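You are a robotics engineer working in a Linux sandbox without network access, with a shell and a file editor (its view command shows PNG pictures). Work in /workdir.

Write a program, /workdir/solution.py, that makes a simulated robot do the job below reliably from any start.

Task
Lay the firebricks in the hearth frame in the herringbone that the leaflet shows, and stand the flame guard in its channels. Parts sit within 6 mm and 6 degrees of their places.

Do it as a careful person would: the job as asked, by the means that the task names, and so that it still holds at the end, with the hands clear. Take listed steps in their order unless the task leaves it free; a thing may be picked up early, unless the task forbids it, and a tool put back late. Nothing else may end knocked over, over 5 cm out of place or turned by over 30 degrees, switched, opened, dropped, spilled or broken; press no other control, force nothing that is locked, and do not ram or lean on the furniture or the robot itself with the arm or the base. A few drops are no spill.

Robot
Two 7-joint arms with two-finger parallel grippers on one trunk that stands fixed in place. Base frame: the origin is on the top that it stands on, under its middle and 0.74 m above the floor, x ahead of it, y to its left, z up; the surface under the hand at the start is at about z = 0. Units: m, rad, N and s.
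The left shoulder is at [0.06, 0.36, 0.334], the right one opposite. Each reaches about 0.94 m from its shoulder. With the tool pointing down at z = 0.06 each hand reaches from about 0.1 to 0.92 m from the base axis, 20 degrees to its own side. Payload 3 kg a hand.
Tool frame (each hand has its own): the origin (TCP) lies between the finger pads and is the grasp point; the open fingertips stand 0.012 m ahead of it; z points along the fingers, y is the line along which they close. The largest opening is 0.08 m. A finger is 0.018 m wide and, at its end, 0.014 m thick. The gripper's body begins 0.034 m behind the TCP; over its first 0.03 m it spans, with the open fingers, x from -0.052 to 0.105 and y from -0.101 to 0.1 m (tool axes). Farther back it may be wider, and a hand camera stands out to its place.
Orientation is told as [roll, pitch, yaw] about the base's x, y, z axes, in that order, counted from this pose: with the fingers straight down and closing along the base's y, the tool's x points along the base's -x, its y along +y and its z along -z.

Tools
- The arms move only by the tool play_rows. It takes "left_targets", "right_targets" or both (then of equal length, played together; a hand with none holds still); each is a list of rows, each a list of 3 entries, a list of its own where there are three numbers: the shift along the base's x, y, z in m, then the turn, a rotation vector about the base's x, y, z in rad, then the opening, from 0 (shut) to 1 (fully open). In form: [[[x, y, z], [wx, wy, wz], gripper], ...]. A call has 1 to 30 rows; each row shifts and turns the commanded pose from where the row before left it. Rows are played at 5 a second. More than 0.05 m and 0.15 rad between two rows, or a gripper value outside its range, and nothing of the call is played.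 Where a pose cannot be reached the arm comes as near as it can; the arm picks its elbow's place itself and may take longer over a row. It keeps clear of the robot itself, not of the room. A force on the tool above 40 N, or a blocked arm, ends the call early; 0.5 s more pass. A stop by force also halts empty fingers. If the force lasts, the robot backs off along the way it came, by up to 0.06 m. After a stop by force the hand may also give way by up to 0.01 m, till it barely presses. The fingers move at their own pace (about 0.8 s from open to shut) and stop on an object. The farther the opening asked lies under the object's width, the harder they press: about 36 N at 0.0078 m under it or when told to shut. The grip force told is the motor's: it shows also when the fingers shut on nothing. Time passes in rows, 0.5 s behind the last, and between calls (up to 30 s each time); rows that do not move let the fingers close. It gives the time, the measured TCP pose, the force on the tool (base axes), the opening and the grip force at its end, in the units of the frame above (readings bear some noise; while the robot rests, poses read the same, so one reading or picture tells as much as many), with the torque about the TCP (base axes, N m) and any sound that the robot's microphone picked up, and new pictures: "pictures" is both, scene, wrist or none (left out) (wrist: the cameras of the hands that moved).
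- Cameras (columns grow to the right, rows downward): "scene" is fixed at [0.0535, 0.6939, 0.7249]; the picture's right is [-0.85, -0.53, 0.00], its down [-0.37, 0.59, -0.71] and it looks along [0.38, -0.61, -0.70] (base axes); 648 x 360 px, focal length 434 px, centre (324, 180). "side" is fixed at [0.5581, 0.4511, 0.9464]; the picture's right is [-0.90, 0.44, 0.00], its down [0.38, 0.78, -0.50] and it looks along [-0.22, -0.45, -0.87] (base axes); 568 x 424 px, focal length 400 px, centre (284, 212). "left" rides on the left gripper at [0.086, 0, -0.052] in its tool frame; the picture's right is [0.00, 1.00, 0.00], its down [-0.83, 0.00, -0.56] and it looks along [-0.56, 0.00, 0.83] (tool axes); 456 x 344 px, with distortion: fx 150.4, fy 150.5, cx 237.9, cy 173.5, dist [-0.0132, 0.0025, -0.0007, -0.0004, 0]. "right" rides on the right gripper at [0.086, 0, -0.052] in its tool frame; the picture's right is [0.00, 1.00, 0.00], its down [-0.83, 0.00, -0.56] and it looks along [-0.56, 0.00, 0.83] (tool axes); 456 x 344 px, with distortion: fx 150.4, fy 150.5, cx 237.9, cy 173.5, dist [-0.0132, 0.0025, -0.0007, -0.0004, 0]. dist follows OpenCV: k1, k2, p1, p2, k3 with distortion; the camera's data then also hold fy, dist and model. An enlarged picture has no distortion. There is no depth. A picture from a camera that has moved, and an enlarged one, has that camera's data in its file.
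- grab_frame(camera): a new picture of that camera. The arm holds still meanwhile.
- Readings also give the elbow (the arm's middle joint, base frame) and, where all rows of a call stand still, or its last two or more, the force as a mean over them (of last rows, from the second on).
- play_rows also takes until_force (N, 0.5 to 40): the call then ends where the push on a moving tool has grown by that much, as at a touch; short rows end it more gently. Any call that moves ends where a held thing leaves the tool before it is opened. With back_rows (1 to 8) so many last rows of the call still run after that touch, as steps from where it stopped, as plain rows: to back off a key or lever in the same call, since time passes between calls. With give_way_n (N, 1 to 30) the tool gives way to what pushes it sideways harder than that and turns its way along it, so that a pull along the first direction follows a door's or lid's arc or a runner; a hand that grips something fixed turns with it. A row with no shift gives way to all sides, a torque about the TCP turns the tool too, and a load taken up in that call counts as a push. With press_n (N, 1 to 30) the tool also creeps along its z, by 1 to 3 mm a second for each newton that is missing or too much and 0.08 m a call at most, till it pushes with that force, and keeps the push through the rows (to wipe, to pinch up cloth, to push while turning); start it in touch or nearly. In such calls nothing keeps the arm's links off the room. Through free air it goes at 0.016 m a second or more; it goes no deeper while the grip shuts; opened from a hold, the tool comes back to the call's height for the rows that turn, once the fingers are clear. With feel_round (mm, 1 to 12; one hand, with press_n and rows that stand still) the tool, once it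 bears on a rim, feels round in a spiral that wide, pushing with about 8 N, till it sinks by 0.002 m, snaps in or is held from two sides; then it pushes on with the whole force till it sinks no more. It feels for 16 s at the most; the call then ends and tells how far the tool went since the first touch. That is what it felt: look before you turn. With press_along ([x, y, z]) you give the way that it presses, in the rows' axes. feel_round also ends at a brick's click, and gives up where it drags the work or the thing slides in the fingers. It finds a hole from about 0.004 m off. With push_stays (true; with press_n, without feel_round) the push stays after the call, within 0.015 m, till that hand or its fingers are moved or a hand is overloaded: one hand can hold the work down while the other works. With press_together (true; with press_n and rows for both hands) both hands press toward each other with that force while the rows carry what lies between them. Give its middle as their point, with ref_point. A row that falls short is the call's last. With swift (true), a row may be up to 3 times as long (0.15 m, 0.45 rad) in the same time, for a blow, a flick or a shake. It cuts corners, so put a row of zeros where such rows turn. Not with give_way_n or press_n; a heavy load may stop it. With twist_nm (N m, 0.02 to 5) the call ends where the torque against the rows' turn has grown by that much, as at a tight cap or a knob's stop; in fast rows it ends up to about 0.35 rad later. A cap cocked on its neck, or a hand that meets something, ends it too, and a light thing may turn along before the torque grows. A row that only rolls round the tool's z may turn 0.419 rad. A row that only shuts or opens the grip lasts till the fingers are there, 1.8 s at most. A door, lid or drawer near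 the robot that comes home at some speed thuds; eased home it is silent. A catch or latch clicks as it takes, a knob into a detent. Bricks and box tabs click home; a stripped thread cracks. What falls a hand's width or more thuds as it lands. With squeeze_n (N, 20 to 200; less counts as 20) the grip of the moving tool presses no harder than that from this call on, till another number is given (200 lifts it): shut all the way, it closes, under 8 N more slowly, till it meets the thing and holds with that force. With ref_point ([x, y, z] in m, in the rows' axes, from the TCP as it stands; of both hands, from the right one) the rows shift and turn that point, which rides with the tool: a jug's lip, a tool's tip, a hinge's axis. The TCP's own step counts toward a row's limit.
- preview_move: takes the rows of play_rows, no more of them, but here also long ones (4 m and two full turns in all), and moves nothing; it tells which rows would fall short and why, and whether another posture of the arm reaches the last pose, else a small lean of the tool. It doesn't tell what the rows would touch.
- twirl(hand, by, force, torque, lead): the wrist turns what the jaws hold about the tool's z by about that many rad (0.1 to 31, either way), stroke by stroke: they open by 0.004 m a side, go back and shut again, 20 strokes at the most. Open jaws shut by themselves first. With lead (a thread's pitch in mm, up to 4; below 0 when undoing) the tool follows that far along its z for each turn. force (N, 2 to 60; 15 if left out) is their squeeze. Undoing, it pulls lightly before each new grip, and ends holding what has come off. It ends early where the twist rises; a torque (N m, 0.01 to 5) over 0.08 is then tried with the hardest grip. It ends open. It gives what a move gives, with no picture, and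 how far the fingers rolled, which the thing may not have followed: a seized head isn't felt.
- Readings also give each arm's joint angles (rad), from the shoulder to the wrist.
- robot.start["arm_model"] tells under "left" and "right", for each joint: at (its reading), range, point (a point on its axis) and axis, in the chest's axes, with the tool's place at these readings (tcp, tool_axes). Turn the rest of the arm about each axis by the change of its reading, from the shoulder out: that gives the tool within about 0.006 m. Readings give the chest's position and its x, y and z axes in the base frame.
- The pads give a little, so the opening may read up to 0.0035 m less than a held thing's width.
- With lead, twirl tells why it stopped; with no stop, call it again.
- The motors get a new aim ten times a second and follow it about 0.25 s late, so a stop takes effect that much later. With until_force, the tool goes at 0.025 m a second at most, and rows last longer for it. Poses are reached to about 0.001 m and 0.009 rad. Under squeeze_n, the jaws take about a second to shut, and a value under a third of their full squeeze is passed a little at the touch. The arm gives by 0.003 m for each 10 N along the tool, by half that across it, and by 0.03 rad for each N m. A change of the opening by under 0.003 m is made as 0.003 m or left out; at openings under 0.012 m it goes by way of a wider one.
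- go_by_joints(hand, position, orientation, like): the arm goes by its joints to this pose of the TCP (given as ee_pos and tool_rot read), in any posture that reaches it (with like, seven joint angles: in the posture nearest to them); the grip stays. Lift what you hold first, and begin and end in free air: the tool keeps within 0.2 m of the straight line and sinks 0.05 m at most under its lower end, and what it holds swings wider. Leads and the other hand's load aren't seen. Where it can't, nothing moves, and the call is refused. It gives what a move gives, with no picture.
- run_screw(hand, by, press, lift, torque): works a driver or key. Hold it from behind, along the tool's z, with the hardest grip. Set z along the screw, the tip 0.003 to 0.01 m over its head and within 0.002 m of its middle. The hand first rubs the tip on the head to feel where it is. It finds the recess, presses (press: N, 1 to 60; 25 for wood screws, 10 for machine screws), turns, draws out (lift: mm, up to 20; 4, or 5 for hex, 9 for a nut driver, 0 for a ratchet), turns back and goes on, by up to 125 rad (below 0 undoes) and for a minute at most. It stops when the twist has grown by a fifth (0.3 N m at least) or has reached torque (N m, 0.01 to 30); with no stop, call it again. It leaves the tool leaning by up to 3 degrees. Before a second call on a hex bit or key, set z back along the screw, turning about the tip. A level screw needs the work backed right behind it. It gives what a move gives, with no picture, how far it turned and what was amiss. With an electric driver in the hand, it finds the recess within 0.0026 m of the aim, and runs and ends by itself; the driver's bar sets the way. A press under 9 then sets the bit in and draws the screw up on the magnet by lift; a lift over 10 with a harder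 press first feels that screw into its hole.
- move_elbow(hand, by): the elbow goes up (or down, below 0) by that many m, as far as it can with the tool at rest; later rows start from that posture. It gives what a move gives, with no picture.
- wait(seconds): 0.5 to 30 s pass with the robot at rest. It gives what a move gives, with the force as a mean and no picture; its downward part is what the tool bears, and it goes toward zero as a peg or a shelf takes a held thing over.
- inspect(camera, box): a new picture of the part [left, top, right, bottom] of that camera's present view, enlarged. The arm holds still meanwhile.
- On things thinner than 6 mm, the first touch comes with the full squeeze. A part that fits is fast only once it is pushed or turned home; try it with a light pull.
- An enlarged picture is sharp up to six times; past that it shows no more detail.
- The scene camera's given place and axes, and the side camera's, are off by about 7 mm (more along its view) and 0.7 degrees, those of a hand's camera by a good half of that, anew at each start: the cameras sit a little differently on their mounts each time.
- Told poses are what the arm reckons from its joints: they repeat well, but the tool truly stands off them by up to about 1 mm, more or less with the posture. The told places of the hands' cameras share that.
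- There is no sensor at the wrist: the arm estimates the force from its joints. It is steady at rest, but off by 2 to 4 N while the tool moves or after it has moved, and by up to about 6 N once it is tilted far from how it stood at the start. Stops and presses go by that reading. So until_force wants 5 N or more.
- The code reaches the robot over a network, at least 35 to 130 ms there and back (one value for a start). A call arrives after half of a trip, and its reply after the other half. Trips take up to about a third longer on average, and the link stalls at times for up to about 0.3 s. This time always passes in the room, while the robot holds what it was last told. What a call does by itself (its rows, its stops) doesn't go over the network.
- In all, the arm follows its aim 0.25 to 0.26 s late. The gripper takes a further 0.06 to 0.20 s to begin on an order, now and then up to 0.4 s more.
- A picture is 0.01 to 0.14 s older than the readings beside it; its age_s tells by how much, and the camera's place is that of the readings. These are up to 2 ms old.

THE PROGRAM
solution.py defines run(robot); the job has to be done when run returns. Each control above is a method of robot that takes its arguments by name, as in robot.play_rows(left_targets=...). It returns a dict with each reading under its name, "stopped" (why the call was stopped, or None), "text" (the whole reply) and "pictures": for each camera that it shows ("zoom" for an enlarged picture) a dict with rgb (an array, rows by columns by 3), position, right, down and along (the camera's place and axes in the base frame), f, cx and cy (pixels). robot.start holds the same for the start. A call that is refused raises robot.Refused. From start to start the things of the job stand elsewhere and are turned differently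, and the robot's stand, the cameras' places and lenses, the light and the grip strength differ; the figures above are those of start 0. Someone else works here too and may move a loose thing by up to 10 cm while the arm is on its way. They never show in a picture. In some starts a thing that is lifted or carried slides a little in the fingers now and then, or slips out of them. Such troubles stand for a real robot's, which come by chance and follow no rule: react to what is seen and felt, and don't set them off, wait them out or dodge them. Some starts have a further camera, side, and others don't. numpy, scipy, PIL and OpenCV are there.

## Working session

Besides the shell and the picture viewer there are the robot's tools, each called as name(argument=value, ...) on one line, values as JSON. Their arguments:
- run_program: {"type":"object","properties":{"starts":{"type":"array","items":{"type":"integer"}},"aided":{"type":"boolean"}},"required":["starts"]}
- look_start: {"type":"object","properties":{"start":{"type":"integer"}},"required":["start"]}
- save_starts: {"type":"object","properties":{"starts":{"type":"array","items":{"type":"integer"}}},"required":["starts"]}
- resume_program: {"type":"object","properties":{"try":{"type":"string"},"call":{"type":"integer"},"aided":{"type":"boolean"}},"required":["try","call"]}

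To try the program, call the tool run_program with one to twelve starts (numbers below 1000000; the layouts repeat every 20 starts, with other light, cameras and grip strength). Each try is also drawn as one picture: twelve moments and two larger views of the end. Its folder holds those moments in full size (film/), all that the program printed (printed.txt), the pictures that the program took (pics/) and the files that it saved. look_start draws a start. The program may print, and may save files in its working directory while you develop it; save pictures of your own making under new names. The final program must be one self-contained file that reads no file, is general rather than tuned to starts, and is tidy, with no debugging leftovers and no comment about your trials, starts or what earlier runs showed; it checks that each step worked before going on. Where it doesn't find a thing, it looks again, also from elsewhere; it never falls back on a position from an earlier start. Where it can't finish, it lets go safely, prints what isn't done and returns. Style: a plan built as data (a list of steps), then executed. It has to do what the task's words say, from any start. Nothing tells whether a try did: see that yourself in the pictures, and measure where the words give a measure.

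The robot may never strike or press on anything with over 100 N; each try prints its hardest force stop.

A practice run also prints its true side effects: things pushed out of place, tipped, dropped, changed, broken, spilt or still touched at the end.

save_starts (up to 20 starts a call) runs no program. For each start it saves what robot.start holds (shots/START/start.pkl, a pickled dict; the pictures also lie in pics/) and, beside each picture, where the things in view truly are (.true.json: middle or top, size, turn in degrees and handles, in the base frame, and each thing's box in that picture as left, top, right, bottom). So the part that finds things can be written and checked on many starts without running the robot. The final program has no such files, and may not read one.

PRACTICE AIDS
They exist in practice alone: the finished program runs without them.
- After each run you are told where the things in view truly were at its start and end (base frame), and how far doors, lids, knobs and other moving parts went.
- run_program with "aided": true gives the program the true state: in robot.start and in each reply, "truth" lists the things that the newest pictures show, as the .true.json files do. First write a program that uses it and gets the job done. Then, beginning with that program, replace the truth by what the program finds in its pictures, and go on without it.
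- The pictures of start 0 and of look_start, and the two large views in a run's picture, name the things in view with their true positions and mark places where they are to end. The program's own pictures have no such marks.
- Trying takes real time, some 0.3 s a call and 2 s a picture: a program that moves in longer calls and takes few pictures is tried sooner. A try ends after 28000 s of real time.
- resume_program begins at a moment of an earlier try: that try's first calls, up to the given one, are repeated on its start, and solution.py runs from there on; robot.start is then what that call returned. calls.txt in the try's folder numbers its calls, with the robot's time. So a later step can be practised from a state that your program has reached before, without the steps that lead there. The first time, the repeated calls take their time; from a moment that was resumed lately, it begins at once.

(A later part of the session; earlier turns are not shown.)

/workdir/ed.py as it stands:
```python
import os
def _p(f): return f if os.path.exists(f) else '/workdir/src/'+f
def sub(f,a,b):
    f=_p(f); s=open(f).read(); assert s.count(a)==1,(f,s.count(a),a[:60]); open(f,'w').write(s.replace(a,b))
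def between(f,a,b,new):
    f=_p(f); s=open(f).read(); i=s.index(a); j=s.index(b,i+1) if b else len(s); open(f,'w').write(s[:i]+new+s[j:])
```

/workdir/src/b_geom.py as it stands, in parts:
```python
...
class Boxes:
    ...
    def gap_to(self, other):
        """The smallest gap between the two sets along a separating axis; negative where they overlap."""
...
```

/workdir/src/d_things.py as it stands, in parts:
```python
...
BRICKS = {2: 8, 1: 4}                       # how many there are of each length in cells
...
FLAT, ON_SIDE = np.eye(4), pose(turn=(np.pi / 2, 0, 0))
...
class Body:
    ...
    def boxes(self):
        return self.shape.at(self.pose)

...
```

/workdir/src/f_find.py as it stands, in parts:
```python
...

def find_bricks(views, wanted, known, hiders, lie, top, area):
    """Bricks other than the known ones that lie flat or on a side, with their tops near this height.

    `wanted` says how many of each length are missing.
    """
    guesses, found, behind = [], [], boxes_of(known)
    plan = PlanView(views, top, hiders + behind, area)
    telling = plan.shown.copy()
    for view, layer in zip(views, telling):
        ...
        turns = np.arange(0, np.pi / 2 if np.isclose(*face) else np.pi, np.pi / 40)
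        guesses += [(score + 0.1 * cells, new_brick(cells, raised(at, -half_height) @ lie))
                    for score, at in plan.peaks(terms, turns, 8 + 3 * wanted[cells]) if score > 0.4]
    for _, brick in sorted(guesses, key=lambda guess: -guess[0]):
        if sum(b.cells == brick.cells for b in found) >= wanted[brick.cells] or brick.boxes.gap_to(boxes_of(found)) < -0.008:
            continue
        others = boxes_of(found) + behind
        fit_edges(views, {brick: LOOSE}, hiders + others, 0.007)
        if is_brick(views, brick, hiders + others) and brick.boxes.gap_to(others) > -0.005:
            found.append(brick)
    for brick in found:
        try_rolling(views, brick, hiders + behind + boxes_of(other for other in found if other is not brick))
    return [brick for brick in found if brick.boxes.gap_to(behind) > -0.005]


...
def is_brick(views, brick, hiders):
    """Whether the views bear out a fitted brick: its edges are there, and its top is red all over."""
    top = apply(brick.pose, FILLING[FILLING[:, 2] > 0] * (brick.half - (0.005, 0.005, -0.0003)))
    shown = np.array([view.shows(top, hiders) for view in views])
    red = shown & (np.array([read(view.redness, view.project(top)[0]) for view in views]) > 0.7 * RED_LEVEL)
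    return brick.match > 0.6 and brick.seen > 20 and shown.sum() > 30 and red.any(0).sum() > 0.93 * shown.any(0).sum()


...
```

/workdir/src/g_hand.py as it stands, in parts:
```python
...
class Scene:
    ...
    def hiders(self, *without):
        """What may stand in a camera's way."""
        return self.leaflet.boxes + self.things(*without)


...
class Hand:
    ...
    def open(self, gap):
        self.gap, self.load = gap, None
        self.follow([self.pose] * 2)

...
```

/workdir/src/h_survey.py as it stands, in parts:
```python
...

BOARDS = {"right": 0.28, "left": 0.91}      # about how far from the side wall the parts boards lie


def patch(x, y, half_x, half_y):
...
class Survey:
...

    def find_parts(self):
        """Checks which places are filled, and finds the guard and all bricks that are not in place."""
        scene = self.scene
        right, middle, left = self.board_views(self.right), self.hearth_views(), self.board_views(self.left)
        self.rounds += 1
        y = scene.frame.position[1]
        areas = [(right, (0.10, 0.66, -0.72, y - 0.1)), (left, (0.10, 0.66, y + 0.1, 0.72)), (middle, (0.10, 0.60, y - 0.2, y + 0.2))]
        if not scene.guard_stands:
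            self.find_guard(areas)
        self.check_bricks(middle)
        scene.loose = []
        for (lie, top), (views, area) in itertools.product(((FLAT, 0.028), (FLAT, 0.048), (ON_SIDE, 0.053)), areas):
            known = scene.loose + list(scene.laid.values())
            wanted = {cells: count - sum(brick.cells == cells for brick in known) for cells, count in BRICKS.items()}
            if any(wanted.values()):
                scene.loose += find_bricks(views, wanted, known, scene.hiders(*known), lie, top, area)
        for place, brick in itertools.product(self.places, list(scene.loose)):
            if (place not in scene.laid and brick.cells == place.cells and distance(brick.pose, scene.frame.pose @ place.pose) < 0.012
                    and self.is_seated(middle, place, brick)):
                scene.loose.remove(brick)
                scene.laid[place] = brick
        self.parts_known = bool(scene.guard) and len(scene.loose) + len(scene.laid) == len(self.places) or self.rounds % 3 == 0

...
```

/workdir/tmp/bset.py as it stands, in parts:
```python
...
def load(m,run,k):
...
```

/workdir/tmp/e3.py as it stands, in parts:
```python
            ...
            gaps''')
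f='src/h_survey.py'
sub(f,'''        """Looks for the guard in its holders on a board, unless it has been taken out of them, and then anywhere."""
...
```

```bash
cd /workdir && cut -c1-330 tmp/b_base.txt; python - <<'E'
import pickle,numpy as np
out=pickle.load(open('/workdir/tmp/b_base.pkl','rb'))
R=[(r[0],)+x for r in out for x in r[3]]
good=np.array([x[2] for x in R if x[5]<0.012]); print(len(good),np.percentile(good,[1,2,5,10,25,50]))
for x in R:
    if x[5]>=0.012: print(x[0],x[1],'m%.2f/%d c%.2f d%.0f t%.0f'%(x[2],x[3],x[4],x[5]*1000,np.degrees(x[6])),(x[7]*1000).round())
E
```

```text
244 cases
('040_start62', 808) 15s FALSE 1(443.3,-117.6,14.3 y4.7 t0.7) m0.87/99 | FALSE 2(312.8,-78.0,21.0 y-174.0 t37.8) m0.76/275 | MISSED lo [0.363, -0.074, 0.015] y6.0 t0 | MISSED lo [0.441, -0.092, 0.015] y96.0 t0 | MISSED lo [0.408, -0.019, 0.015] y7.0 t0 | MISSED sq [0.334, -0.026, 0.015] y-84.0 t0 | MISSED lo [0.286, -0.057, 0.01
('040_start62', 846) 15s FALSE 1(437.7,-79.9,17.4 y-0.9 t6.7) m0.76/119 | MISSED lo [0.441, -0.088, 0.015] y96.0 t0 | MISSED lo [0.409, -0.017, 0.015] y6.0 t0 | MISSED sq [0.334, -0.026, 0.015] y-84.0 t0 | MISSED lo [0.285, -0.057, 0.015] y96.0 t0
('040_start62', 872) 16s FALSE 2(314.6,-76.8,30.1 y5.5 t33.2) m0.80/295 | FALSE 1(440.3,-82.2,25.1 y95.5 t29.3) m0.70/149 | MISSED lo [0.363, -0.073, 0.015] y6.0 t0 | MISSED lo [0.441, -0.088, 0.015] y96.0 t0 | MISSED lo [0.409, -0.017, 0.015] y6.0 t0 | MISSED sq [0.334, -0.026, 0.015] y-84.0 t0 | MISSED lo [0.285, -0.057, 0.015
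('040_start62', 898) 15s FALSE 1(438.4,-79.3,16.5 y-0.6 t6.3) m0.76/118 | MISSED lo [0.441, -0.088, 0.015] y96.0 t0 | MISSED lo [0.409, -0.017, 0.015] y6.0 t0 | MISSED sq [0.334, -0.026, 0.015] y-84.0 t0 | MISSED lo [0.285, -0.057, 0.015] y96.0 t0
('040_start62', 941) 14s FALSE 1(287.2,-80.0,31.7 y96.0 t12.0) m0.81/197 | MISSED lo [0.409, -0.017, 0.015] y6.0 t0 | MISSED sq [0.334, -0.026, 0.015] y-84.0 t0 | MISSED lo [0.285, -0.057, 0.015] y96.0 t0
('040_start62', 967) 14s FALSE 1(287.2,-79.2,23.3 y-174.5 t22.8) m0.81/194 | MISSED lo [0.409, -0.017, 0.015] y6.0 t0 | MISSED sq [0.334, -0.026, 0.015] y-84.0 t0 | MISSED lo [0.285, -0.057, 0.015] y96.0 t0
('040_start62', 993) 13s FALSE 1(287.2,-79.8,31.3 y-174.4 t14.4) m0.82/198 | MISSED lo [0.409, -0.017, 0.015] y6.0 t0 | MISSED sq [0.334, -0.026, 0.015] y-84.0 t0 | MISSED lo [0.285, -0.057, 0.015] y96.0 t0
('040_start62', 1040) 14s FALSE 1(285.0,-78.1,23.3 y95.1 t11.2) m0.91/176 | MISSED lo [0.409, -0.017, 0.015] y6.0 t0 | MISSED sq [0.334, -0.026, 0.015] y-84.0 t0 | MISSED lo [0.285, -0.054, 0.015] y96.0 t0
('040_start62', 1066) 14s FALSE 1(287.6,-78.2,29.4 y95.7 t43.7) m0.90/196 | MISSED lo [0.409, -0.017, 0.015] y6.0 t0 | MISSED sq [0.334, -0.026, 0.015] y-84.0 t0 | MISSED lo [0.285, -0.054, 0.015] y96.0 t0
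('040_start62', 1092) 13s FALSE 1(287.2,-77.0,26.8 y5.2 t26.4) m0.89/198 | MISSED lo [0.409, -0.017, 0.015] y6.0 t0 | MISSED sq [0.334, -0.026, 0.015] y-84.0 t0 | MISSED lo [0.285, -0.054, 0.015] y96.0 t0
('040_start62', 1134) 19s MISSED lo [0.409, -0.017, 0.015] y6.0 t0 | MISSED sq [0.334, -0.026, 0.015] y-84.0 t0
('040_start62', 1160) 15s MISSED lo [0.409, -0.017, 0.015] y6.0 t0
('040_start62', 1198) 14s FALSE 1(590.3,-270.8,39.4 y0.2 t2.9) m0.84/25 | MISSED lo [0.409, -0.017, 0.015] y6.0 t0 | MISSED sq [0.334, -0.026, 0.015] y-84.0 t0
('040_start62', 1237) 14s FALSE 2(258.0,-35.4,16.2 y6.1 t2.8) m0.88/189 | FALSE 1(287.4,-78.9,13.4 y5.1 t2.4) m0.98/110 | MISSED sq [0.233, -0.038, 0.015] y-174.0 t0 | MISSED lo [0.409, -0.017, 0.015] y6.0 t0 | MISSED lo [0.286, -0.054, 0.015] y96.0 t0
('040_start62', 1275) 17s FALSE 1(376.8,-64.7,35.6 y74.0 t4.3) m0.68/173 | MISSED lo [0.409, -0.017, 0.015] y6.0 t0 | MISSED sq [0.334, -0.026, 0.015] y-84.0 t0
('040_start62', 1317) 16s FALSE 1(590.1,-271.4,39.3 y0.4 t2.6) m0.79/24 | MISSED lo [0.409, -0.017, 0.015] y6.0 t0 | MISSED sq [0.334, -0.026, 0.015] y-84.0 t0
('040_start62', 1359) 20s MISSED lo [0.409, -0.017, 0.015] y6.0 t0 | MISSED sq [0.334, -0.026, 0.015] y-84.0 t0
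('040_start62', 1397) 15s FALSE 1(442.6,-114.0,15.7 y5.1 t0.9) m0.77/113 | MISSED lo [0.441, -0.088, 0.015] y96.0 t0 | MISSED lo [0.409, -0.017, 0.015] y6.0 t0 | MISSED sq [0.334, -0.026, 0.015] y-84.0 t0 | MISSED lo [0.286, -0.054, 0.015] y96.0 t0
('040_start65', 845) 15s FALSE 1(243.9,-151.3,14.0 y-80.0 t75.7) m0.81/121 | MISSED lo [0.275, -0.145, 0.015] y-173.0 t0 | MISSED sq [0.351, -0.136, 0.015] y-173.0 t0
('040_start66', 490) 19s FALSE 1(349.9,-3.2,36.0 y28.7 t0.7) m0.72/189 | MISSED lo [0.362, -0.026, 0.037] y-62.0 t0 | MISSED sq [0.353, -0.01, 0.015] y80.0 t0
('040_start66', 516) 23s FALSE 1(349.9,-2.9,35.6 y118.8 t1.4) m0.73/192 | MISSED lo [0.362, -0.026, 0.037] y-62.0 t0 | MISSED sq [0.353, -0.01, 0.015] y80.0 t0
('040_start66', 542) 15s MISSED sq [0.353, -0.01, 0.015] y80.0 t0
('043_start70', 64) 14s FALSE 1(505.5,338.7,19.4 y-2.1 t0.4) m0.80/133 | MISSED sq [0.546, 0.219, 0.017] y-138.0 t11 | MISSED lo [0.507, 0.364, 0.019] y88.0 t0
('043_start70', 566) 13s MISSED lo [0.262, -0.05, 0.037] y134.0 t0
('043_start70', 592) 12s MISSED lo [0.302, -0.051, 0.015] y-176.0 t0
('049_start102', 536) 1s FALSE 1(440.2,-469.8,19.9 y74.4 t0.7) m0.97/116 | FALSE 2(511.7,-219.1,15.2 y102.1 t3.1) m0.99/89
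('052_start110', 442) 17s FALSE 2(295.7,49.4,16.7 y4.1 t1.4) m0.64/232 | MISSED lo [0.272, 0.021, 0.015] y-86.0 t0 | MISSED sq [0.321, 0.051, 0.015] y94.0 t0
('052_start110', 468) 15s FALSE 2(295.5,49.1,17.2 y4.3 t1.5) m0.65/233 | MISSED lo [0.272, 0.021, 0.015] y-86.0 t0 | MISSED sq [0.321, 0.051, 0.015] y94.0 t0
('052_start112', 232) 4s FALSE 2(341.8,-182.7,33.7 y0.1 t64.1) m0.91/110 | MISSED lo [0.342, -0.173, 0.025] y-180.0 t29
('052_start114', 150) 8s FALSE 2(436.5,-389.6,21.7 y92.3 t2.8) m0.83/183 | FALSE 1(285.9,378.8,21.8 y87.3 t19.4) m0.87/99 | FALSE 1(336.8,374.6,19.0 y-97.4 t23.5) m0.98/89 | MISSED sq [0.436, -0.362, 0.019] y105.0 t0 | MISSED sq [0.433, -0.41, 0.029] y-165.0 t30 | MISSED lo [0.312, 0.377, 0.019] y-6.0 t0
('052_start114', 397) 8s FALSE 2(435.2,-388.3,25.4 y-88.6 t28.2) m0.80/166 | FALSE 1(368.8,288.4,20.9 y2.2 t5.1) m0.97/95 | FALSE 1(369.6,239.4,20.4 y1.1 t4.4) m1.00/91 | MISSED sq [0.436, -0.362, 0.019] y105.0 t0 | MISSED sq [0.433, -0.41, 0.029] y-165.0 t30 | MISSED lo [0.37, 0.263, 0.019] y90.0 t0
('052_start114', 470) 6s FALSE 2(435.0,-385.7,22.7 y93.2 t3.4) m0.71/221 | FALSE 1(368.9,288.4,19.4 y-180.0 t4.1) m0.93/121 | FALSE 1(369.0,239.2,20.1 y0.7 t2.6) m0.93/123 | MISSED sq [0.436, -0.362, 0.019] y105.0 t0 | MISSED sq [0.433, -0.41, 0.029] y-165.0 t30 | MISSED lo [0.37, 0.263, 0.019] y90.0 t0
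('052_start114', 510) 5s FALSE 2(436.0,-389.6,22.3 y92.9 t2.6) m0.79/184 | FALSE 1(368.3,286.7,22.3 y2.0 t17.5) m0.95/103 | FALSE 1(369.3,239.1,20.6 y-0.1 t0.2) m1.00/86 | MISSED sq [0.436, -0.361, 0.019] y105.0 t0 | MISSED sq [0.433, -0.41, 0.029] y-165.0 t30 | MISSED lo [0.37, 0.263, 0.019] y90.0 t0
('052_start114', 590) 5s FALSE 2(434.5,-389.0,26.5 y-89.5 t48.5) m0.78/166 | FALSE 1(370.4,252.3,20.4 y177.7 t9.5) m0.85/108 | FALSE 1(370.3,202.5,20.3 y-0.2 t1.1) m0.99/90 | MISSED sq [0.436, -0.361, 0.019] y105.0 t0 | MISSED sq [0.433, -0.41, 0.029] y-165.0 t30 | MISSED lo [0.371, 0.226, 0.019] y89.0 t0
('052_start114', 641) 5s FALSE 2(434.9,-387.8,25.8 y-89.2 t33.0) m0.75/207 | FALSE 1(369.0,400.7,19.6 y-1.0 t0.9) m1.00/106 | FALSE 1(368.1,350.2,19.9 y179.5 t19.4) m0.96/134 | MISSED sq [0.436, -0.361, 0.019] y105.0 t0 | MISSED sq [0.433, -0.41, 0.029] y-165.0 t30 | MISSED lo [0.37, 0.375, 0.019] y89.0 t0
('052_start114', 693) 4s FALSE 2(436.6,-389.1,21.2 y92.2 t3.4) m0.81/181 | FALSE 1(369.4,261.2,20.8 y175.1 t16.5) m0.94/101 | FALSE 1(368.4,211.0,20.5 y-0.4 t2.3) m1.00/92 | MISSED sq [0.436, -0.361, 0.019] y105.0 t0 | MISSED sq [0.433, -0.41, 0.029] y-165.0 t30 | MISSED lo [0.369, 0.236, 0.019] y88.0 t0
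('052_start114', 744) 4s FALSE 2(436.3,-387.8,21.9 y92.3 t2.7) m0.76/181 | FALSE 1(369.4,399.0,20.2 y-0.7 t1.3) m0.99/93 | FALSE 1(369.1,348.6,20.3 y-0.1 t0.4) m0.75/118 | MISSED sq [0.436, -0.361, 0.019] y105.0 t0 | MISSED sq [0.433, -0.41, 0.029] y-165.0 t30 | MISSED lo [0.371, 0.374, 0.019] y89.0 t0
bad 37 time 1213.1858326650001
1260 [0.7073268  0.81876395 0.90383903 0.93510929 0.97265888 0.99145299]
('040_start62', 808) 1 m0.81/113 c0.57 d142 t1 [ 443. -117.   15.]
('040_start62', 808) 2 m0.65/222 c0.36 d35 t1 [313. -79.  16.]
('040_start62', 808) 2 m1.00/205 c0.81 d127 t2 [ 272. -184.   15.]
('040_start62', 808) 2 m1.00/79 c0.66 d70 t1 [ 241. -111.   15.]
('040_start62', 808) 2 m0.96/138 c0.80 d51 t2 [236. -63.  15.]
('040_start62', 808) 2 m1.00/97 c0.90 d79 t3 [ 423. -169.   15.]
('040_start62', 808) 2 m0.72/190 c0.61 d109 t4 [ 246. -159.   22.]
('040_start62', 808) 2 m0.87/159 c0.70 d112 t2 [ 323. -179.   15.]
('040_start62', 808) 2 m1.00/124 c0.76 d70 t0 [ 396. -146.   14.]
('040_start62', 808) 2 m1.00/65 c0.69 d100 t6 [ 373. -173.   14.]
('040_start62', 808) 2 m0.72/207 c0.55 d122 t3 [ 304. -180.   16.]
('040_start62', 808) 2 m0.68/149 c0.42 d57 t2 [ 394. -124.   14.]
('040_start62', 808) 2 m0.99/206 c0.79 d126 t5 [ 272. -182.   18.]
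('040_start62', 808) 2 m0.64/240 c0.47 d27 t7 [359. -94.  33.]
('040_start62', 808) 2 m0.84/220 c0.67 d49 t2 [238. -66.  23.]
('040_start62', 808) 2 m0.71/211 c0.60 d108 t2 [ 247. -157.   24.]
('040_start62', 808) 2 m1.00/177 c0.69 d70 t1 [ 395. -145.   15.]
('040_start62', 808) 2 m0.62/169 c0.47 d86 t9 [ 401. -166.   32.]
('040_start62', 808) 2 m0.98/201 c0.66 d70 t6 [ 241. -110.   20.]
('040_start62', 808) 2 m0.89/189 c0.70 d111 t4 [ 321. -177.   20.]
('040_start62', 808) 2 m0.71/214 c0.54 d121 t5 [ 302. -178.   21.]
('040_start62', 808) 2 m0.76/216 c0.47 d77 t7 [ 269. -132.   21.]
('040_start62', 808) 2 m1.00/155 c0.76 d99 t3 [ 372. -173.   17.]
('040_start62', 808) 2 m0.74/179 c0.58 d17 t85 [352. -81.  26.]
('040_start62', 808) 2 m0.63/180 c0.40 d28 t80 [262. -50.  27.]
('040_start62', 808) 2 m0.75/144 c0.62 d41 t87 [394. -97.  28.]
('040_start62', 808) 2 m0.72/180 c0.55 d27 t89 [310. -62.  27.]
('040_start62', 808) 2 m0.81/129 c0.72 d111 t80 [ 238. -157.   14.]
('040_start62', 808) 2 m0.88/144 c0.68 d75 t80 [ 233. -111.   13.]
('040_start62', 808) 2 m0.71/149 c0.54 d130 t75 [ 297. -187.   10.]
('040_start62', 808) 2 m0.83/133 c0.71 d58 t80 [229. -68.  13.]
('040_start62', 846) 2 m0.67/217 c0.56 d17 t1 [ 441. -105.   16.]
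('040_start62', 846) 1 m0.76/119 c0.66 d117 t7 [438. -80.  17.]
('040_start62', 846) 2 m1.00/160 c0.81 d77 t6 [ 272. -183.   16.]
('040_start62', 846) 2 m0.92/168 c0.57 d39 t3 [289. -96.  13.]
('040_start62', 846) 2 m0.99/143 c0.81 d83 t3 [ 422. -169.   16.]
('040_start62', 846) 2 m0.81/210 c0.64 d104 t3 [ 322. -178.   17.]
('040_start62', 846) 2 m1.00/154 c0.72 d73 t1 [ 395. -145.   16.]
('040_start62', 846) 2 m0.81/273 c0.49 d40 t19 [313. -79.  33.]
('040_start62', 846) 2 m0.73/256 c0.47 d38 t13 [266. -85.  33.]
('040_start62', 846) 2 m0.73/250 c0.40 d49 t4 [ 290. -103.   30.]
('040_start62', 846) 2 m0.78/206 c0.62 d23 t7 [ 433. -106.   26.]
('040_start62', 846) 2 m0.94/161 c0.79 d53 t3 [ 441. -141.   20.]
('040_start62', 846) 2 m0.96/207 c0.78 d76 t6 [ 273. -182.   19.]
('040_start62', 846) 2 m0.68/191 c0.37 d48 t6 [ 407. -118.   29.]
('040_start62', 846) 2 m0.72/224 c0.59 d47 t2 [ 247. -157.   25.]
('040_start62', 846) 2 m0.89/187 c0.70 d102 t5 [ 321. -177.   21.]
('040_start62', 846) 2 m0.80/154 c0.58 d87 t5 [ 405. -165.   32.]
('040_start62', 846) 2 m0.70/212 c0.54 d89 t5 [ 302. -178.   22.]
('040_start62', 846) 2 m1.00/173 c0.70 d74 t2 [ 394. -145.   16.]
('040_start62', 846) 2 m0.78/169 c0.64 d41 t11 [400. -82.  30.]
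('040_start62', 846) 2 m0.69/194 c0.45 d32 t85 [313. -70.  26.]
('040_start62', 846) 2 m0.81/131 c0.72 d45 t80 [ 238. -157.   14.]
('040_start62', 872) 2 m0.67/217 c0.56 d16 t1 [ 441. -104.   16.]
('040_start62', 872) 2 m0.63/268 c0.41 d34 t10 [312. -75.  22.]
('040_start62', 872) 1 m0.62/157 c0.52 d117 t7 [437. -80.  18.]
('040_start62', 872) 2 m0.99/166 c0.80 d77 t7 [ 272. -183.   17.]
('040_start62', 872) 2 m0.75/166 c0.52 d39 t4 [ 390. -101.   16.]
('040_start62', 872) 2 m0.98/145 c0.79 d83 t3 [ 422. -169.   16.]
('040_start62', 872) 2 m0.81/208 c0.63 d104 t2 [ 322. -178.   16.]
('040_start62', 872) 2 m1.00/193 c0.68 d74 t1 [ 395. -145.   15.]
('040_start62', 872) 2 m1.00/142 c0.78 d100 t3 [ 372. -173.   16.]
('040_start62', 872) 2 m0.72/142 c0.47 d105 t6 [ 287. -203.   40.]
('040_start62', 872) 2 m0.75/157 c0.62 d42 t11 [401. -81.  28.]
('040_start62', 872) 2 m0.68/234 c0.52 d22 t7 [ 434. -106.   25.]
('040_start62', 872) 2 m0.80/216 c0.52 d40 t4 [ 388. -103.   20.]
('040_start62', 872) 2 m1.00/156 c0.83 d53 t3 [ 441. -141.   20.]
('040_start62', 872) 2 m0.96/208 c0.77 d76 t6 [ 273. -181.   20.]
('040_start62', 872) 2 m0.86/183 c0.69 d48 t3 [238. -65.  24.]
('040_start62', 872) 2 m0.82/169 c0.73 d46 t2 [ 247. -157.   26.]
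('040_start62', 872) 2 m0.65/197 c0.33 d51 t5 [ 403. -118.   32.]
('040_start62', 872) 2 m0.80/215 c0.62 d102 t5 [ 320. -177.   21.]
('040_start62', 872) 2 m0.77/154 c0.57 d87 t4 [ 404. -165.   32.]
('040_start62', 872) 2 m0.63/243 c0.47 d90 t5 [ 301. -180.   21.]
('040_start62', 872) 2 m1.00/211 c0.66 d74 t2 [ 394. -145.   16.]
('040_start62', 872) 2 m0.67/166 c0.48 d16 t73 [357. -76.  29.]
('040_start62', 872) 2 m0.77/148 c0.60 d30 t75 [390. -77.  28.]
('040_start62', 872) 2 m0.80/133 c0.71 d45 t80 [ 238. -157.   15.]
('040_start62', 872) 2 m0.91/138 c0.66 d107 t77 [ 320. -185.   10.]
('040_start62', 898) 2 m0.78/180 c0.66 d16 t0 [ 442. -104.   14.]
('040_start62', 898) 1 m0.76/118 c0.67 d117 t6 [438. -79.  17.]
('040_start62', 898) 2 m0.99/154 c0.81 d77 t6 [ 272. -183.   16.]
('040_start62', 898) 2 m0.90/155 c0.56 d39 t5 [289. -96.  13.]
('040_start62', 898) 2 m1.00/104 c0.91 d83 t3 [ 423. -169.   15.]
('040_start62', 898) 2 m0.94/79 c0.65 d105 t0 [ 323. -179.   15.]
('040_start62', 898) 2 m1.00/136 c0.74 d73 t1 [ 396. -145.   15.]
('040_start62', 898) 2 m0.80/273 c0.49 d40 t19 [313. -79.  32.]
('040_start62', 898) 2 m0.75/252 c0.48 d38 t13 [266. -84.  33.]
('040_start62', 898) 2 m0.72/277 c0.38 d48 t3 [ 290. -103.   29.]
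('040_start62', 898) 2 m0.77/203 c0.62 d22 t7 [ 433. -106.   25.]
('040_start62', 898) 2 m0.94/158 c0.79 d53 t3 [ 442. -141.   19.]
('040_start62', 898) 2 m0.62/175 c0.34 d48 t5 [ 406. -117.   29.]
('040_start62', 898) 2 m0.99/202 c0.79 d76 t5 [ 272. -182.   18.]
('040_start62', 898) 2 m0.73/221 c0.59 d47 t2 [ 247. -157.   24.]
('040_start62', 898) 2 m0.89/187 c0.70 d102 t4 [ 321. -177.   20.]
('040_start62', 898) 2 m0.80/152 c0.58 d86 t4 [ 405. -165.   32.]
('040_start62', 898) 2 m0.67/209 c0.53 d90 t4 [ 302. -178.   20.]
('040_start62', 898) 2 m1.00/173 c0.70 d73 t1 [ 395. -145.   15.]
('040_start62', 898) 2 m0.69/193 c0.44 d32 t84 [313. -69.  25.]
('040_start62', 941) 1 m0.70/181 c0.39 d67 t6 [287. -77.  15.]
('040_start62', 941) 2 m1.00/33 c0.55 d78 t0 [438. -89.  16.]
('040_start62', 941) 2 m1.00/164 c0.81 d78 t5 [ 272. -183.   16.]
('040_start62', 941) 2 m0.98/97 c0.81 d133 t5 [ 445. -145.   13.]
('040_start62', 941) 2 m1.00/203 c0.64 d74 t1 [363. -74.  15.]
('040_start62', 941) 2 m1.00/141 c0.73 d129 t0 [ 396. -146.   14.]
('040_start62', 941) 2 m1.00/102 c0.91 d152 t3 [ 423. -169.   15.]
('040_start62', 941) 2 m0.96/117 c0.80 d52 t1 [412. -69.  17.]
('040_start62', 941) 2 m0.75/212 c0.45 d39 t15 [314. -79.  28.]
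('040_start62', 941) 2 m0.98/201 c0.79 d78 t5 [ 272. -182.   18.]
('040_start62', 941) 2 m1.00/156 c0.66 d74 t4 [362. -75.  18.]
('040_start62', 941) 2 m0.85/204 c0.68 d46 t2 [238. -65.  23.]
('040_start62', 941) 2 m0.71/174 c0.58 d63 t7 [394. -76.  33.]
('040_start62', 941) 2 m0.71/206 c0.60 d48 t2 [ 247. -158.   24.]
< truncated lines 154-777 >
... c0.79 d170 t0 [ 341. -141.   17.]
('052_start111', 570) 2 m0.91/115 c0.65 d123 t1 [ 291. -149.   20.]
('052_start111', 570) 2 m1.00/128 c0.80 d161 t0 [ 341. -142.   17.]
('052_start111', 570) 2 m0.80/127 c0.58 d138 t4 [ 313. -147.   20.]
('052_start111', 841) 1 m0.79/77 c0.64 d137 t8 [ 264. -152.   15.]
('052_start111', 841) 1 m0.78/87 c0.51 d72 t5 [ 328. -147.   22.]
('052_start111', 841) 1 m0.87/99 c0.61 d206 t1 [351.  62.  16.]
('052_start111', 841) 1 m1.00/78 c0.80 d243 t4 [251.  54.  16.]
('052_start111', 841) 1 m0.98/138 c0.77 d133 t1 [ 267. -148.   14.]
('052_start111', 841) 1 m1.00/98 c0.80 d242 t5 [249.  52.  16.]
('052_start111', 841) 1 m1.00/80 c0.86 d156 t2 [405.  17.  14.]
('052_start111', 841) 1 m1.00/29 c0.75 d104 t0 [408. -36.  16.]
('052_start111', 841) 1 m1.00/128 c0.62 d168 t1 [257. -48.  16.]
('052_start111', 841) 1 m0.81/97 c0.51 d206 t6 [252.   7.  16.]
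('052_start111', 841) 1 m0.87/136 c0.59 d143 t7 [263. -95.  20.]
('052_start111', 841) 1 m1.00/56 c0.82 d58 t2 [413. -86.  15.]
('052_start111', 841) 1 m0.71/96 c0.49 d84 t1 [ 318. -143.   15.]
('052_start111', 841) 1 m0.62/130 c0.44 d126 t5 [ 275. -164.   36.]
('052_start111', 841) 1 m0.67/135 c0.44 d218 t5 [342.  74.  33.]
('052_start111', 891) 1 m0.88/68 c0.65 d79 t1 [ 327. -146.   20.]
('052_start111', 891) 1 m0.79/68 c0.57 d184 t1 [350.  64.  19.]
('052_start111', 891) 1 m0.83/72 c0.64 d224 t4 [250.  55.  16.]
('052_start111', 891) 1 m0.99/124 c0.79 d136 t2 [ 267. -148.   15.]
('052_start111', 891) 1 m1.00/116 c0.79 d222 t5 [248.  51.  19.]
('052_start111', 891) 1 m1.00/102 c0.88 d182 t1 [348.  61.  16.]
('052_start111', 891) 1 m1.00/78 c0.89 d131 t1 [403.  16.  16.]
('052_start111', 891) 1 m0.97/159 c0.63 d157 t7 [256. -47.  16.]
('052_start111', 891) 1 m1.00/83 c0.76 d81 t0 [407. -35.  15.]
('052_start111', 891) 1 m0.79/130 c0.55 d138 t6 [261. -96.  19.]
('052_start111', 891) 1 m0.72/130 c0.51 d186 t2 [253.   3.  19.]
('052_start111', 891) 1 m0.80/130 c0.58 d89 t1 [ 317. -143.   15.]
('052_start111', 891) 1 m0.92/65 c0.62 d36 t3 [ 417. -135.   17.]
('052_start111', 891) 1 m0.68/120 c0.51 d196 t2 [299.  56.  17.]
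('052_start111', 891) 1 m0.79/102 c0.53 d133 t4 [ 273. -163.   37.]
('052_start111', 891) 1 m0.64/76 c0.41 d196 t5 [352.  78.  39.]
('052_start112', 283) 2 m1.00/103 c0.76 d162 t0 [ 341. -175.   16.]
('052_start112', 283) 2 m0.92/106 c0.62 d134 t1 [ 291. -177.   18.]
('052_start112', 283) 2 m0.82/107 c0.56 d144 t0 [ 312. -177.   18.]
('052_start112', 283) 1 m0.98/63 c0.68 d237 t0 [ 265. -176.   17.]
('052_start112', 330) 2 m0.99/111 c0.80 d161 t1 [ 341. -176.   17.]
('052_start112', 330) 2 m0.88/94 c0.64 d132 t2 [ 293. -181.   21.]
('052_start112', 330) 2 m0.76/148 c0.60 d143 t1 [ 312. -178.   19.]
('052_start112', 460) 2 m1.00/89 c0.75 d145 t0 [ 342. -177.   18.]
('052_start112', 460) 2 m0.93/97 c0.65 d168 t1 [ 292. -178.   19.]
('052_start112', 460) 2 m0.86/91 c0.61 d157 t1 [ 313. -177.   18.]
('052_start112', 460) 1 m0.75/56 c0.49 d203 t1 [ 331. -179.   20.]
('052_start112', 460) 2 m1.00/93 c0.72 d82 t0 [341.  28.  16.]
('052_start112', 460) 2 m0.82/118 c0.58 d118 t2 [291.  29.  17.]
('052_start112', 460) 2 m0.83/149 c0.56 d103 t1 [311.  29.  17.]
('052_start112', 640) 1 m1.00/64 c0.68 d352 t2 [ 265. -177.   17.]
('052_start112', 640) 1 m0.87/77 c0.49 d349 t2 [ 366. -177.   17.]
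('052_start112', 640) 1 m0.73/67 c0.44 d349 t1 [ 329. -179.   21.]
('052_start112', 687) 1 m0.85/87 c0.68 d268 t2 [ 417. -176.   16.]
('052_start112', 687) 1 m0.77/86 c0.55 d277 t2 [ 330. -179.   22.]
('052_start114', 150) 2 m0.83/183 c0.68 d100 t3 [ 436. -390.   22.]
('052_start114', 150) 1 m0.78/107 c0.63 d206 t3 [286. 380.  18.]
('052_start114', 150) 1 m0.84/92 c0.70 d155 t2 [337. 375.  17.]
('052_start114', 397) 2 m0.73/182 c0.61 d255 t3 [ 437. -388.   22.]
('052_start114', 397) 1 m0.77/121 c0.63 d654 t1 [369. 288.  20.]
('052_start114', 397) 1 m0.86/105 c0.73 d605 t0 [370. 239.  20.]
('052_start114', 470) 2 m0.71/221 c0.58 d254 t3 [ 435. -386.   23.]
('052_start114', 470) 1 m0.73/153 c0.61 d654 t1 [369. 289.  19.]
('052_start114', 470) 1 m0.74/156 c0.63 d605 t1 [369. 239.  20.]
('052_start114', 510) 2 m0.79/184 c0.66 d131 t3 [ 436. -390.   22.]
('052_start114', 510) 1 m0.73/124 c0.61 d652 t2 [369. 288.  21.]
('052_start114', 510) 1 m1.00/86 c0.86 d604 t0 [369. 239.  21.]
('052_start114', 590) 2 m0.72/181 c0.60 d616 t2 [ 436. -387.   23.]
('052_start114', 590) 1 m0.78/118 c0.66 d617 t2 [370. 253.  20.]
('052_start114', 590) 1 m0.99/90 c0.85 d567 t1 [370. 203.  20.]
('052_start114', 641) 2 m0.70/222 c0.59 d765 t3 [ 436. -387.   22.]
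('052_start114', 641) 1 m0.81/144 c0.66 d765 t1 [369. 401.  20.]
('052_start114', 641) 1 m0.82/169 c0.67 d715 t1 [368. 350.  20.]
('052_start114', 693) 2 m0.81/181 c0.67 d629 t3 [ 437. -389.   21.]
('052_start114', 693) 1 m0.78/121 c0.67 d626 t2 [370. 262.  20.]
('052_start114', 693) 1 m1.00/92 c0.85 d576 t2 [368. 211.  20.]
('052_start114', 744) 2 m0.76/181 c0.63 d765 t3 [ 436. -388.   22.]
('052_start114', 744) 1 m0.80/120 c0.67 d763 t1 [369. 399.  20.]
('052_start114', 744) 1 m0.75/118 c0.64 d713 t0 [369. 349.  20.]
('032_start55', 297) 2 m0.99/104 c0.73 d291 t1 [ 275. -154.   16.]
('032_start55', 297) 2 m0.90/102 c0.63 d304 t1 [ 226. -154.   17.]
('032_start55', 297) 2 m0.75/104 c0.49 d293 t1 [ 258. -155.   18.]
('032_start55', 297) 1 m0.98/57 c0.75 d351 t2 [ 201. -155.   18.]
('032_start55', 297) 1 m0.82/57 c0.74 d292 t1 [ 300. -156.   18.]
('032_start55', 297) 1 m0.64/59 c0.47 d303 t0 [ 275. -157.   20.]
('032_start55', 448) 1 m0.97/79 c0.71 d353 t1 [ 201. -153.   17.]
('032_start55', 448) 1 m0.82/66 c0.57 d292 t1 [ 299. -157.   19.]
('032_start55', 448) 1 m0.65/66 c0.41 d305 t1 [ 274. -156.   19.]
('032_start55', 448) 1 m0.67/64 c0.41 d311 t1 [ 263. -156.   19.]
('032_start57', 284) 1 m0.98/60 c0.84 d233 t2 [ 459. -155.   16.]
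('032_start57', 284) 2 m0.99/191 c0.74 d246 t1 [445.  -2.  14.]
('032_start57', 284) 2 m0.99/180 c0.82 d242 t0 [468.  21.  16.]
('032_start57', 284) 2 m1.00/38 c0.88 d222 t0 [465. -78.  14.]
('032_start57', 284) 2 m1.00/57 c0.78 d254 t4 [469. -29.  13.]
('032_start57', 284) 2 m0.84/85 c0.67 d206 t1 [ 463. -107.   14.]
('032_start57', 284) 2 m0.83/144 c0.67 d259 t3 [468.  -1.  15.]
('032_start57', 284) 2 m0.62/177 c0.50 d20 t10 [ 276. -208.   39.]
('032_start57', 370) 2 m0.61/212 c0.45 d13 t9 [ 277. -189.   13.]
('032_start57', 370) 1 m0.81/68 c0.70 d231 t4 [ 459. -156.   17.]
('032_start57', 436) 2 m0.76/160 c0.61 d15 t6 [ 277. -186.   13.]
('032_start57', 471) 1 m0.90/40 c0.70 d231 t5 [ 459. -156.   16.]
('032_start57', 471) 2 m1.00/97 c0.77 d275 t0 [397.  52.  16.]
('032_start57', 471) 2 m0.99/202 c0.85 d275 t1 [396.  52.  15.]
('032_start57', 471) 2 m0.98/228 c0.80 d196 t2 [ 462. -129.   15.]
('032_start57', 471) 2 m0.99/146 c0.86 d296 t1 [445.  48.  16.]
('032_start57', 471) 2 m1.00/121 c0.68 d255 t2 [444.  -2.  16.]
('032_start57', 471) 2 m1.00/126 c0.86 d289 t1 [469.  21.  16.]
('032_start57', 471) 2 m1.00/106 c0.74 d222 t1 [465. -78.  14.]
('032_start57', 471) 2 m0.78/166 c0.57 d186 t1 [ 438. -101.   15.]
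('032_start57', 471) 2 m0.80/86 c0.70 d207 t2 [ 464. -105.   14.]
('032_start57', 471) 2 m1.00/102 c0.56 d255 t3 [470. -28.  13.]
('032_start57', 471) 2 m0.62/177 c0.49 d18 t11 [ 276. -208.   38.]
('032_start57', 516) 2 m0.62/215 c0.44 d13 t7 [ 277. -189.   13.]
('032_start57', 516) 1 m0.89/80 c0.76 d233 t2 [ 460. -154.   16.]
('032_start57', 587) 1 m0.90/41 c0.72 d232 t6 [ 460. -156.   15.]
('032_start57', 587) 2 m1.00/95 c0.77 d185 t1 [397.  51.  15.]
('032_start57', 587) 2 m0.62/164 c0.45 d14 t10 [ 275. -204.   12.]
('032_start57', 676) 2 m0.63/215 c0.44 d12 t9 [ 277. -190.   14.]
('032_start57', 676) 1 m0.79/68 c0.68 d231 t3 [ 459. -156.   18.]
('032_start57', 676) 1 m0.87/91 c0.54 d229 t3 [ 409. -153.   18.]
('032_start57', 749) 2 m1.00/111 c0.67 d118 t1 [ 386. -149.   15.]
('032_start57', 749) 2 m0.73/88 c0.46 d144 t2 [ 415. -152.   17.]
('032_start57', 749) 2 m0.77/79 c0.53 d157 t3 [ 429. -154.   18.]
('032_start57', 749) 1 m0.88/80 c0.62 d240 t1 [ 361. -147.   15.]
('032_start57', 749) 1 m0.83/59 c0.50 d229 t1 [ 409. -153.   18.]
('032_start57', 749) 2 m0.99/96 c0.76 d275 t0 [397.  52.  16.]
('032_start57', 749) 2 m1.00/120 c0.88 d118 t2 [337. -94.  16.]
('032_start57', 749) 2 m0.99/242 c0.84 d275 t0 [396.  53.  14.]
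('032_start57', 749) 2 m1.00/176 c0.83 d196 t1 [ 462. -128.   15.]
('032_start57', 749) 2 m0.97/212 c0.79 d118 t1 [ 386. -148.   15.]
('032_start57', 749) 2 m0.99/160 c0.85 d296 t1 [444.  48.  16.]
('032_start57', 749) 2 m1.00/195 c0.72 d256 t1 [445.  -2.  14.]
('032_start57', 749) 2 m0.99/131 c0.84 d289 t1 [468.  21.  17.]
('032_start57', 749) 2 m0.86/227 c0.67 d221 t0 [465. -78.  14.]
('032_start57', 749) 2 m0.63/102 c0.53 d113 t6 [ 362. -122.   11.]
('032_start57', 749) 2 m0.61/179 c0.48 d19 t10 [ 276. -208.   39.]
('032_start57', 785) 1 m0.76/72 c0.62 d230 t5 [ 459. -157.   18.]
('032_start57', 785) 1 m0.87/79 c0.61 d236 t3 [ 362. -151.   20.]
('032_start57', 785) 1 m0.83/83 c0.52 d230 t2 [ 410. -152.   17.]
('032_start57', 785) 1 m0.61/112 c0.38 d229 t2 [ 434. -155.   19.]
('032_start57', 858) 2 m0.99/101 c0.65 d118 t1 [ 386. -149.   15.]
('032_start57', 858) 2 m0.78/88 c0.56 d159 t2 [ 431. -154.   18.]
('032_start57', 858) 2 m0.78/97 c0.51 d140 t2 [ 411. -152.   17.]
('032_start57', 858) 1 m0.78/58 c0.46 d228 t1 [ 410. -154.   19.]
('032_start57', 858) 1 m0.80/45 c0.56 d232 t3 [ 460. -156.   18.]
('032_start57', 858) 2 m1.00/95 c0.77 d275 t0 [397.  51.  15.]
('032_start57', 858) 2 m0.99/176 c0.79 d118 t0 [337. -94.  14.]
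('032_start57', 858) 2 m0.99/238 c0.84 d275 t1 [396.  53.  14.]
('032_start57', 858) 2 m0.97/214 c0.81 d118 t0 [ 386. -148.   14.]
('032_start57', 858) 2 m1.00/158 c0.85 d295 t1 [444.  48.  16.]
('032_start57', 858) 2 m1.00/106 c0.68 d256 t1 [445.  -2.  14.]
('032_start57', 858) 2 m0.98/128 c0.82 d289 t1 [468.  22.  16.]
('032_start57', 858) 2 m1.00/58 c0.95 d163 t4 [ 435. -152.   13.]
('032_start57', 858) 2 m1.00/120 c0.76 d222 t1 [466. -78.  13.]
('032_start57', 858) 2 m0.99/282 c0.62 d183 t1 [415. -74.  13.]
('032_start57', 858) 2 m0.60/173 c0.49 d19 t10 [ 276. -208.   39.]
('032_start57', 894) 2 m0.61/216 c0.44 d13 t7 [ 277. -189.   13.]
('032_start57', 894) 1 m0.74/69 c0.62 d231 t3 [ 459. -156.   18.]
('032_start57', 894) 1 m0.84/87 c0.51 d229 t3 [ 409. -153.   18.]
('032_start57', 894) 1 m0.62/114 c0.41 d228 t2 [ 435. -155.   19.]
('032_start57', 974) 2 m0.74/148 c0.63 d14 t8 [ 278. -186.   14.]
('032_start57', 1013) 1 m0.84/62 c0.50 d585 t2 [ 410. -153.   18.]
('032_start57', 1085) 2 m0.61/210 c0.44 d13 t7 [ 277. -189.   13.]
('032_start57', 1085) 1 m0.72/90 c0.62 d427 t1 [ 459. -154.   18.]
('032_start57', 1085) 1 m0.84/85 c0.51 d418 t3 [ 409. -153.   18.]
('032_start57', 1085) 1 m0.65/113 c0.41 d423 t2 [ 434. -155.   19.]
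('032_start57', 1123) 2 m0.69/152 c0.58 d13 t7 [ 277. -187.   15.]
('032_start57', 1159) 1 m0.85/72 c0.60 d412 t3 [ 361. -148.   16.]
('032_start57', 1159) 1 m0.82/62 c0.48 d418 t2 [ 410. -153.   18.]
('032_start57', 1205) 1 m0.71/86 c0.56 d428 t3 [ 459. -156.   18.]
('032_start57', 1205) 1 m0.85/89 c0.52 d418 t3 [ 409. -153.   17.]
('032_start57', 1205) 1 m0.62/115 c0.39 d423 t3 [ 435. -155.   19.]
('032_start57', 1241) 2 m0.70/148 c0.60 d12 t7 [ 277. -187.   16.]
('032_start57', 1280) 2 m1.00/112 c0.67 d118 t1 [ 386. -149.   15.]
('032_start57', 1280) 2 m0.75/84 c0.48 d151 t2 [ 422. -153.   17.]
('032_start57', 1280) 1 m0.86/65 c0.53 d418 t2 [ 410. -153.   18.]
('032_start57', 1280) 2 m0.67/113 c0.53 d262 t1 [349.  56.  19.]
('032_start57', 1280) 2 m0.99/101 c0.70 d277 t2 [399.  53.  18.]
('032_start57', 1280) 2 m0.84/105 c0.57 d271 t2 [384.  54.  18.]
('032_start57', 1280) 2 m1.00/170 c0.83 d197 t0 [ 462. -128.   14.]
('032_start57', 1280) 2 m0.99/232 c0.80 d118 t1 [ 386. -148.   15.]
('032_start57', 1280) 2 m0.86/176 c0.72 d133 t1 [313. -68.  13.]
('032_start57', 1280) 2 m1.00/218 c0.75 d118 t0 [336. -94.  14.]
('032_start57', 1280) 2 m0.96/139 c0.86 d183 t1 [317. -18.  13.]
('032_start57', 1280) 2 m0.99/237 c0.78 d275 t1 [397.  52.  15.]
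('032_start57', 1280) 2 m0.99/158 c0.85 d296 t1 [444.  48.  16.]
('032_start57', 1280) 2 m1.00/77 c0.92 d212 t2 [319.  11.  13.]
('032_start57', 1280) 2 m0.61/176 c0.49 d20 t11 [ 276. -208.   39.]
('032_start57', 1332) 2 m0.64/211 c0.47 d13 t9 [ 277. -188.   13.]
('032_start57', 1332) 2 m0.70/159 c0.56 d210 t2 [350.  57.  20.]
('032_start57', 1332) 2 m1.00/143 c0.70 d190 t1 [398.  52.  15.]
('032_start57', 1332) 2 m0.70/169 c0.48 d206 t3 [371.  58.  22.]
('032_start57', 1332) 2 m1.00/58 c0.97 d193 t3 [320.  32.  16.]
('032_start57', 1332) 2 m0.66/116 c0.52 d37 t5 [ 362. -122.   11.]
('032_start57', 1332) 2 m0.97/32 c0.95 d110 t0 [314. -67.  17.]
('032_start57', 1332) 2 m1.00/23 c1.00 d150 t0 [317. -16.  17.]
('032_start57', 1332) 2 m0.98/237 c0.78 d191 t1 [397.  53.  14.]
('032_start57', 1332) 2 m1.00/207 c0.76 d74 t1 [337. -94.  14.]
('032_start57', 1332) 2 m1.00/157 c0.86 d177 t1 [444.  49.  16.]
('032_start57', 1332) 2 m1.00/66 c0.87 d175 t2 [319.  13.  14.]
('032_start57', 1332) 2 m1.00/216 c0.71 d127 t1 [445.  -1.  14.]
('032_start57', 1332) 2 m0.69/228 c0.45 d208 t6 [393.  68.  36.]
('032_start57', 1332) 2 m0.68/256 c0.43 d20 t15 [ 384. -133.   26.]
('032_start57', 1332) 2 m0.67/264 c0.45 d50 t3 [ 409. -105.   22.]
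('032_start57', 1332) 2 m0.82/240 c0.69 d207 t1 [347.  55.  17.]
('032_start57', 1332) 2 m0.99/238 c0.78 d191 t1 [396.  52.  15.]
('032_start57', 1332) 2 m0.73/223 c0.54 d38 t1 [ 361. -121.   15.]
('032_start57', 1332) 2 m0.99/182 c0.87 d193 t1 [320.  32.  14.]
('032_start57', 1332) 2 m1.00/181 c0.81 d174 t4 [440.  46.  21.]
('032_start57', 1332) 2 m0.78/111 c0.45 d202 t85 [392.  62.  29.]
('032_start57', 1332) 2 m0.68/112 c0.39 d207 t85 [376.  61.  27.]
('032_start57', 1332) 2 m0.61/100 c0.35 d193 t87 [418.  60.  30.]
('032_start58', 325) 1 m0.97/70 c0.66 d306 t2 [ 313. -218.   19.]
('032_start58', 325) 2 m0.82/120 c0.56 d56 t2 [ 337. -215.   19.]
('032_start58', 483) 1 m0.98/92 c0.67 d247 t2 [ 313. -217.   17.]
('032_start58', 550) 1 m0.97/61 c0.66 d572 t4 [ 313. -219.   19.]
('032_start58', 550) 1 m0.81/52 c0.58 d575 t3 [ 373. -213.   21.]
('032_start60', 299) 2 m0.97/109 c0.70 d292 t1 [ 264. -153.   17.]
('032_start60', 299) 1 m0.70/67 c0.60 d285 t2 [ 288. -158.   19.]
('032_start60', 442) 2 m0.98/119 c0.63 d474 t2 [ 263. -153.   17.]
('032_start60', 442) 1 m0.84/64 c0.60 d285 t2 [ 287. -159.   19.]
('032_start60', 522) 2 m0.96/130 c0.69 d473 t0 [ 263. -152.   16.]
('032_start60', 522) 1 m0.74/94 c0.55 d286 t1 [ 287. -158.   17.]
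('032_start61', 439) 2 m0.65/142 c0.46 d378 t2 [ 442. -141.   18.]
('032_start61', 439) 2 m1.00/118 c0.66 d366 t1 [ 393. -135.   15.]
('032_start61', 439) 1 m0.66/68 c0.50 d265 t6 [ 468. -145.   19.]
('032_start61', 439) 1 m0.81/95 c0.47 d264 t3 [ 417. -140.   18.]
('032_start61', 486) 1 m0.67/33 c0.52 d259 t7 [ 463. -151.   21.]
('032_start61', 604) 1 m0.72/60 c0.41 d540 t2 [ 417. -141.   22.]
```

```bash
cd /workdir && cp -r src tmp/src_before_strict && python - <<'E'
from ed import sub
sub('src/f_find.py','def find_bricks(views, wanted, known, hiders, lie, top, area):','def find_bricks(views, wanted, known, hiders, lie, top, area, least_match):')
sub('src/f_find.py',"        if is_brick(views, brick, hiders + others) and brick.boxes.gap_to(others) > -0.005:","        if brick.match >= least_match and is_brick(views, brick, hiders + others) and brick.boxes.gap_to(others) > -0.005:")
sub('src/h_survey.py','''        scene.loose = []
        for (lie, top), (views, area) in itertools.product(((FLAT, 0.028), (FLAT, 0.048), (ON_SIDE, 0.053)), areas):
            known = scene.loose + list(scene.laid.values())
            wanted = {cells: count - sum(brick.cells == cells for brick in known) for cells, count in BRICKS.items()}
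            if any(wanted.values()):
                scene.loose += find_bricks(views, wanted, known, scene.hiders(*known), lie, top, area)
''','''        self.find_loose(areas)
''')
sub('src/h_survey.py','''    def find_parts(self):
''','''    def find_loose(self, areas):
        """Finds the bricks that are not in place: the plain ones first, so that a doubtful one cannot be counted in their stead."""
        scene = self.scene
        scene.loose = []
        for (lie, top, least_match), (views, area) in itertools.product(SEARCHES, areas):
            known = scene.loose + list(scene.laid.values())
            wanted = {cells: count - sum(brick.cells == cells for brick in known) for cells, count in BRICKS.items()}
            if any(wanted.values()):
                scene.loose += find_bricks(views, wanted, known, scene.hiders(*known), lie, top, area, least_match)

    def find_parts(self):
''')
sub('src/h_survey.py','''parts boards lie
''','''parts boards lie
SEARCHES = (FLAT, 0.028, 0.9), (FLAT, 0.028, 0.0), (FLAT, 0.048, 0.0), (ON_SIDE, 0.053, 0.0)       # lie, top's height, least match
''')
E
python - <<'E'
import pickle
out=pickle.load(open('/workdir/tmp/b_base.pkl','rb'))
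bad=[r[0] for r in out if r[1] and r[0][0]!='040_start62']
doubt=[r[0] for r in out if not r[1] and any(x[4]<0.012 and x[1]<0.9 for x in r[3]) and r[0][0] not in('040_start62','032_start57')]
print(len(bad),len(doubt)); open('/workdir/tmp/bcases.txt','w').write(repr(bad+doubt))
E
export OMP_NUM_THREADS=1; timeout 560 python tmp/t100.py s1 "$(cat tmp/bcases.txt)" | cut -c1-300
```

```text
19 24
43 cases
('040_start65', 845) 18s FALSE 1(243.3,-151.2,13.4 y-80.2 t77.1) m0.83/123 | MISSED lo [0.275, -0.145, 0.015] y-173.0 t0 | MISSED sq [0.351, -0.136, 0.015] y-173.0 t0
('040_start66', 490) 23s FALSE 1(349.9,-3.2,36.0 y28.7 t0.7) m0.72/189 | MISSED lo [0.362, -0.026, 0.037] y-62.0 t0 | MISSED sq [0.353, -0.01, 0.015] y80.0 t0
('040_start66', 516) 16s MISSED sq [0.353, -0.01, 0.015] y80.0 t0
('040_start66', 542) 16s MISSED sq [0.353, -0.01, 0.015] y80.0 t0
('043_start70', 566) 15s MISSED lo [0.262, -0.05, 0.037] y134.0 t0
('043_start70', 592) 14s MISSED lo [0.302, -0.051, 0.015] y-176.0 t0
('049_start102', 536) 1s FALSE 1(440.2,-469.8,19.9 y74.4 t0.7) m0.97/116 | FALSE 2(511.7,-219.1,15.2 y102.1 t3.1) m0.99/89
('052_start110', 442) 22s FALSE 2(295.7,49.4,16.7 y4.1 t1.4) m0.64/232 | MISSED lo [0.272, 0.021, 0.015] y-86.0 t0 | MISSED sq [0.321, 0.051, 0.015] y94.0 t0
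('052_start110', 468) 16s MISSED lo [0.272, 0.021, 0.015] y-86.0 t0
('052_start112', 232) 6s FALSE 2(341.8,-182.7,33.7 y0.1 t64.1) m0.91/110 | MISSED lo [0.342, -0.173, 0.025] y-180.0 t29
bad 10 time 354.322349713
```

```bash
cd /workdir && export OMP_NUM_THREADS=1; python tmp/t100.py s1full > tmp/b_s1.txt 2>&1; grep -v 040_start62 tmp/b_s1.txt | cut -c1-200
```

```text
Still running in the background as job /tmp/bash_jobs.1000/a140dba48e9c (pid 13603).
```

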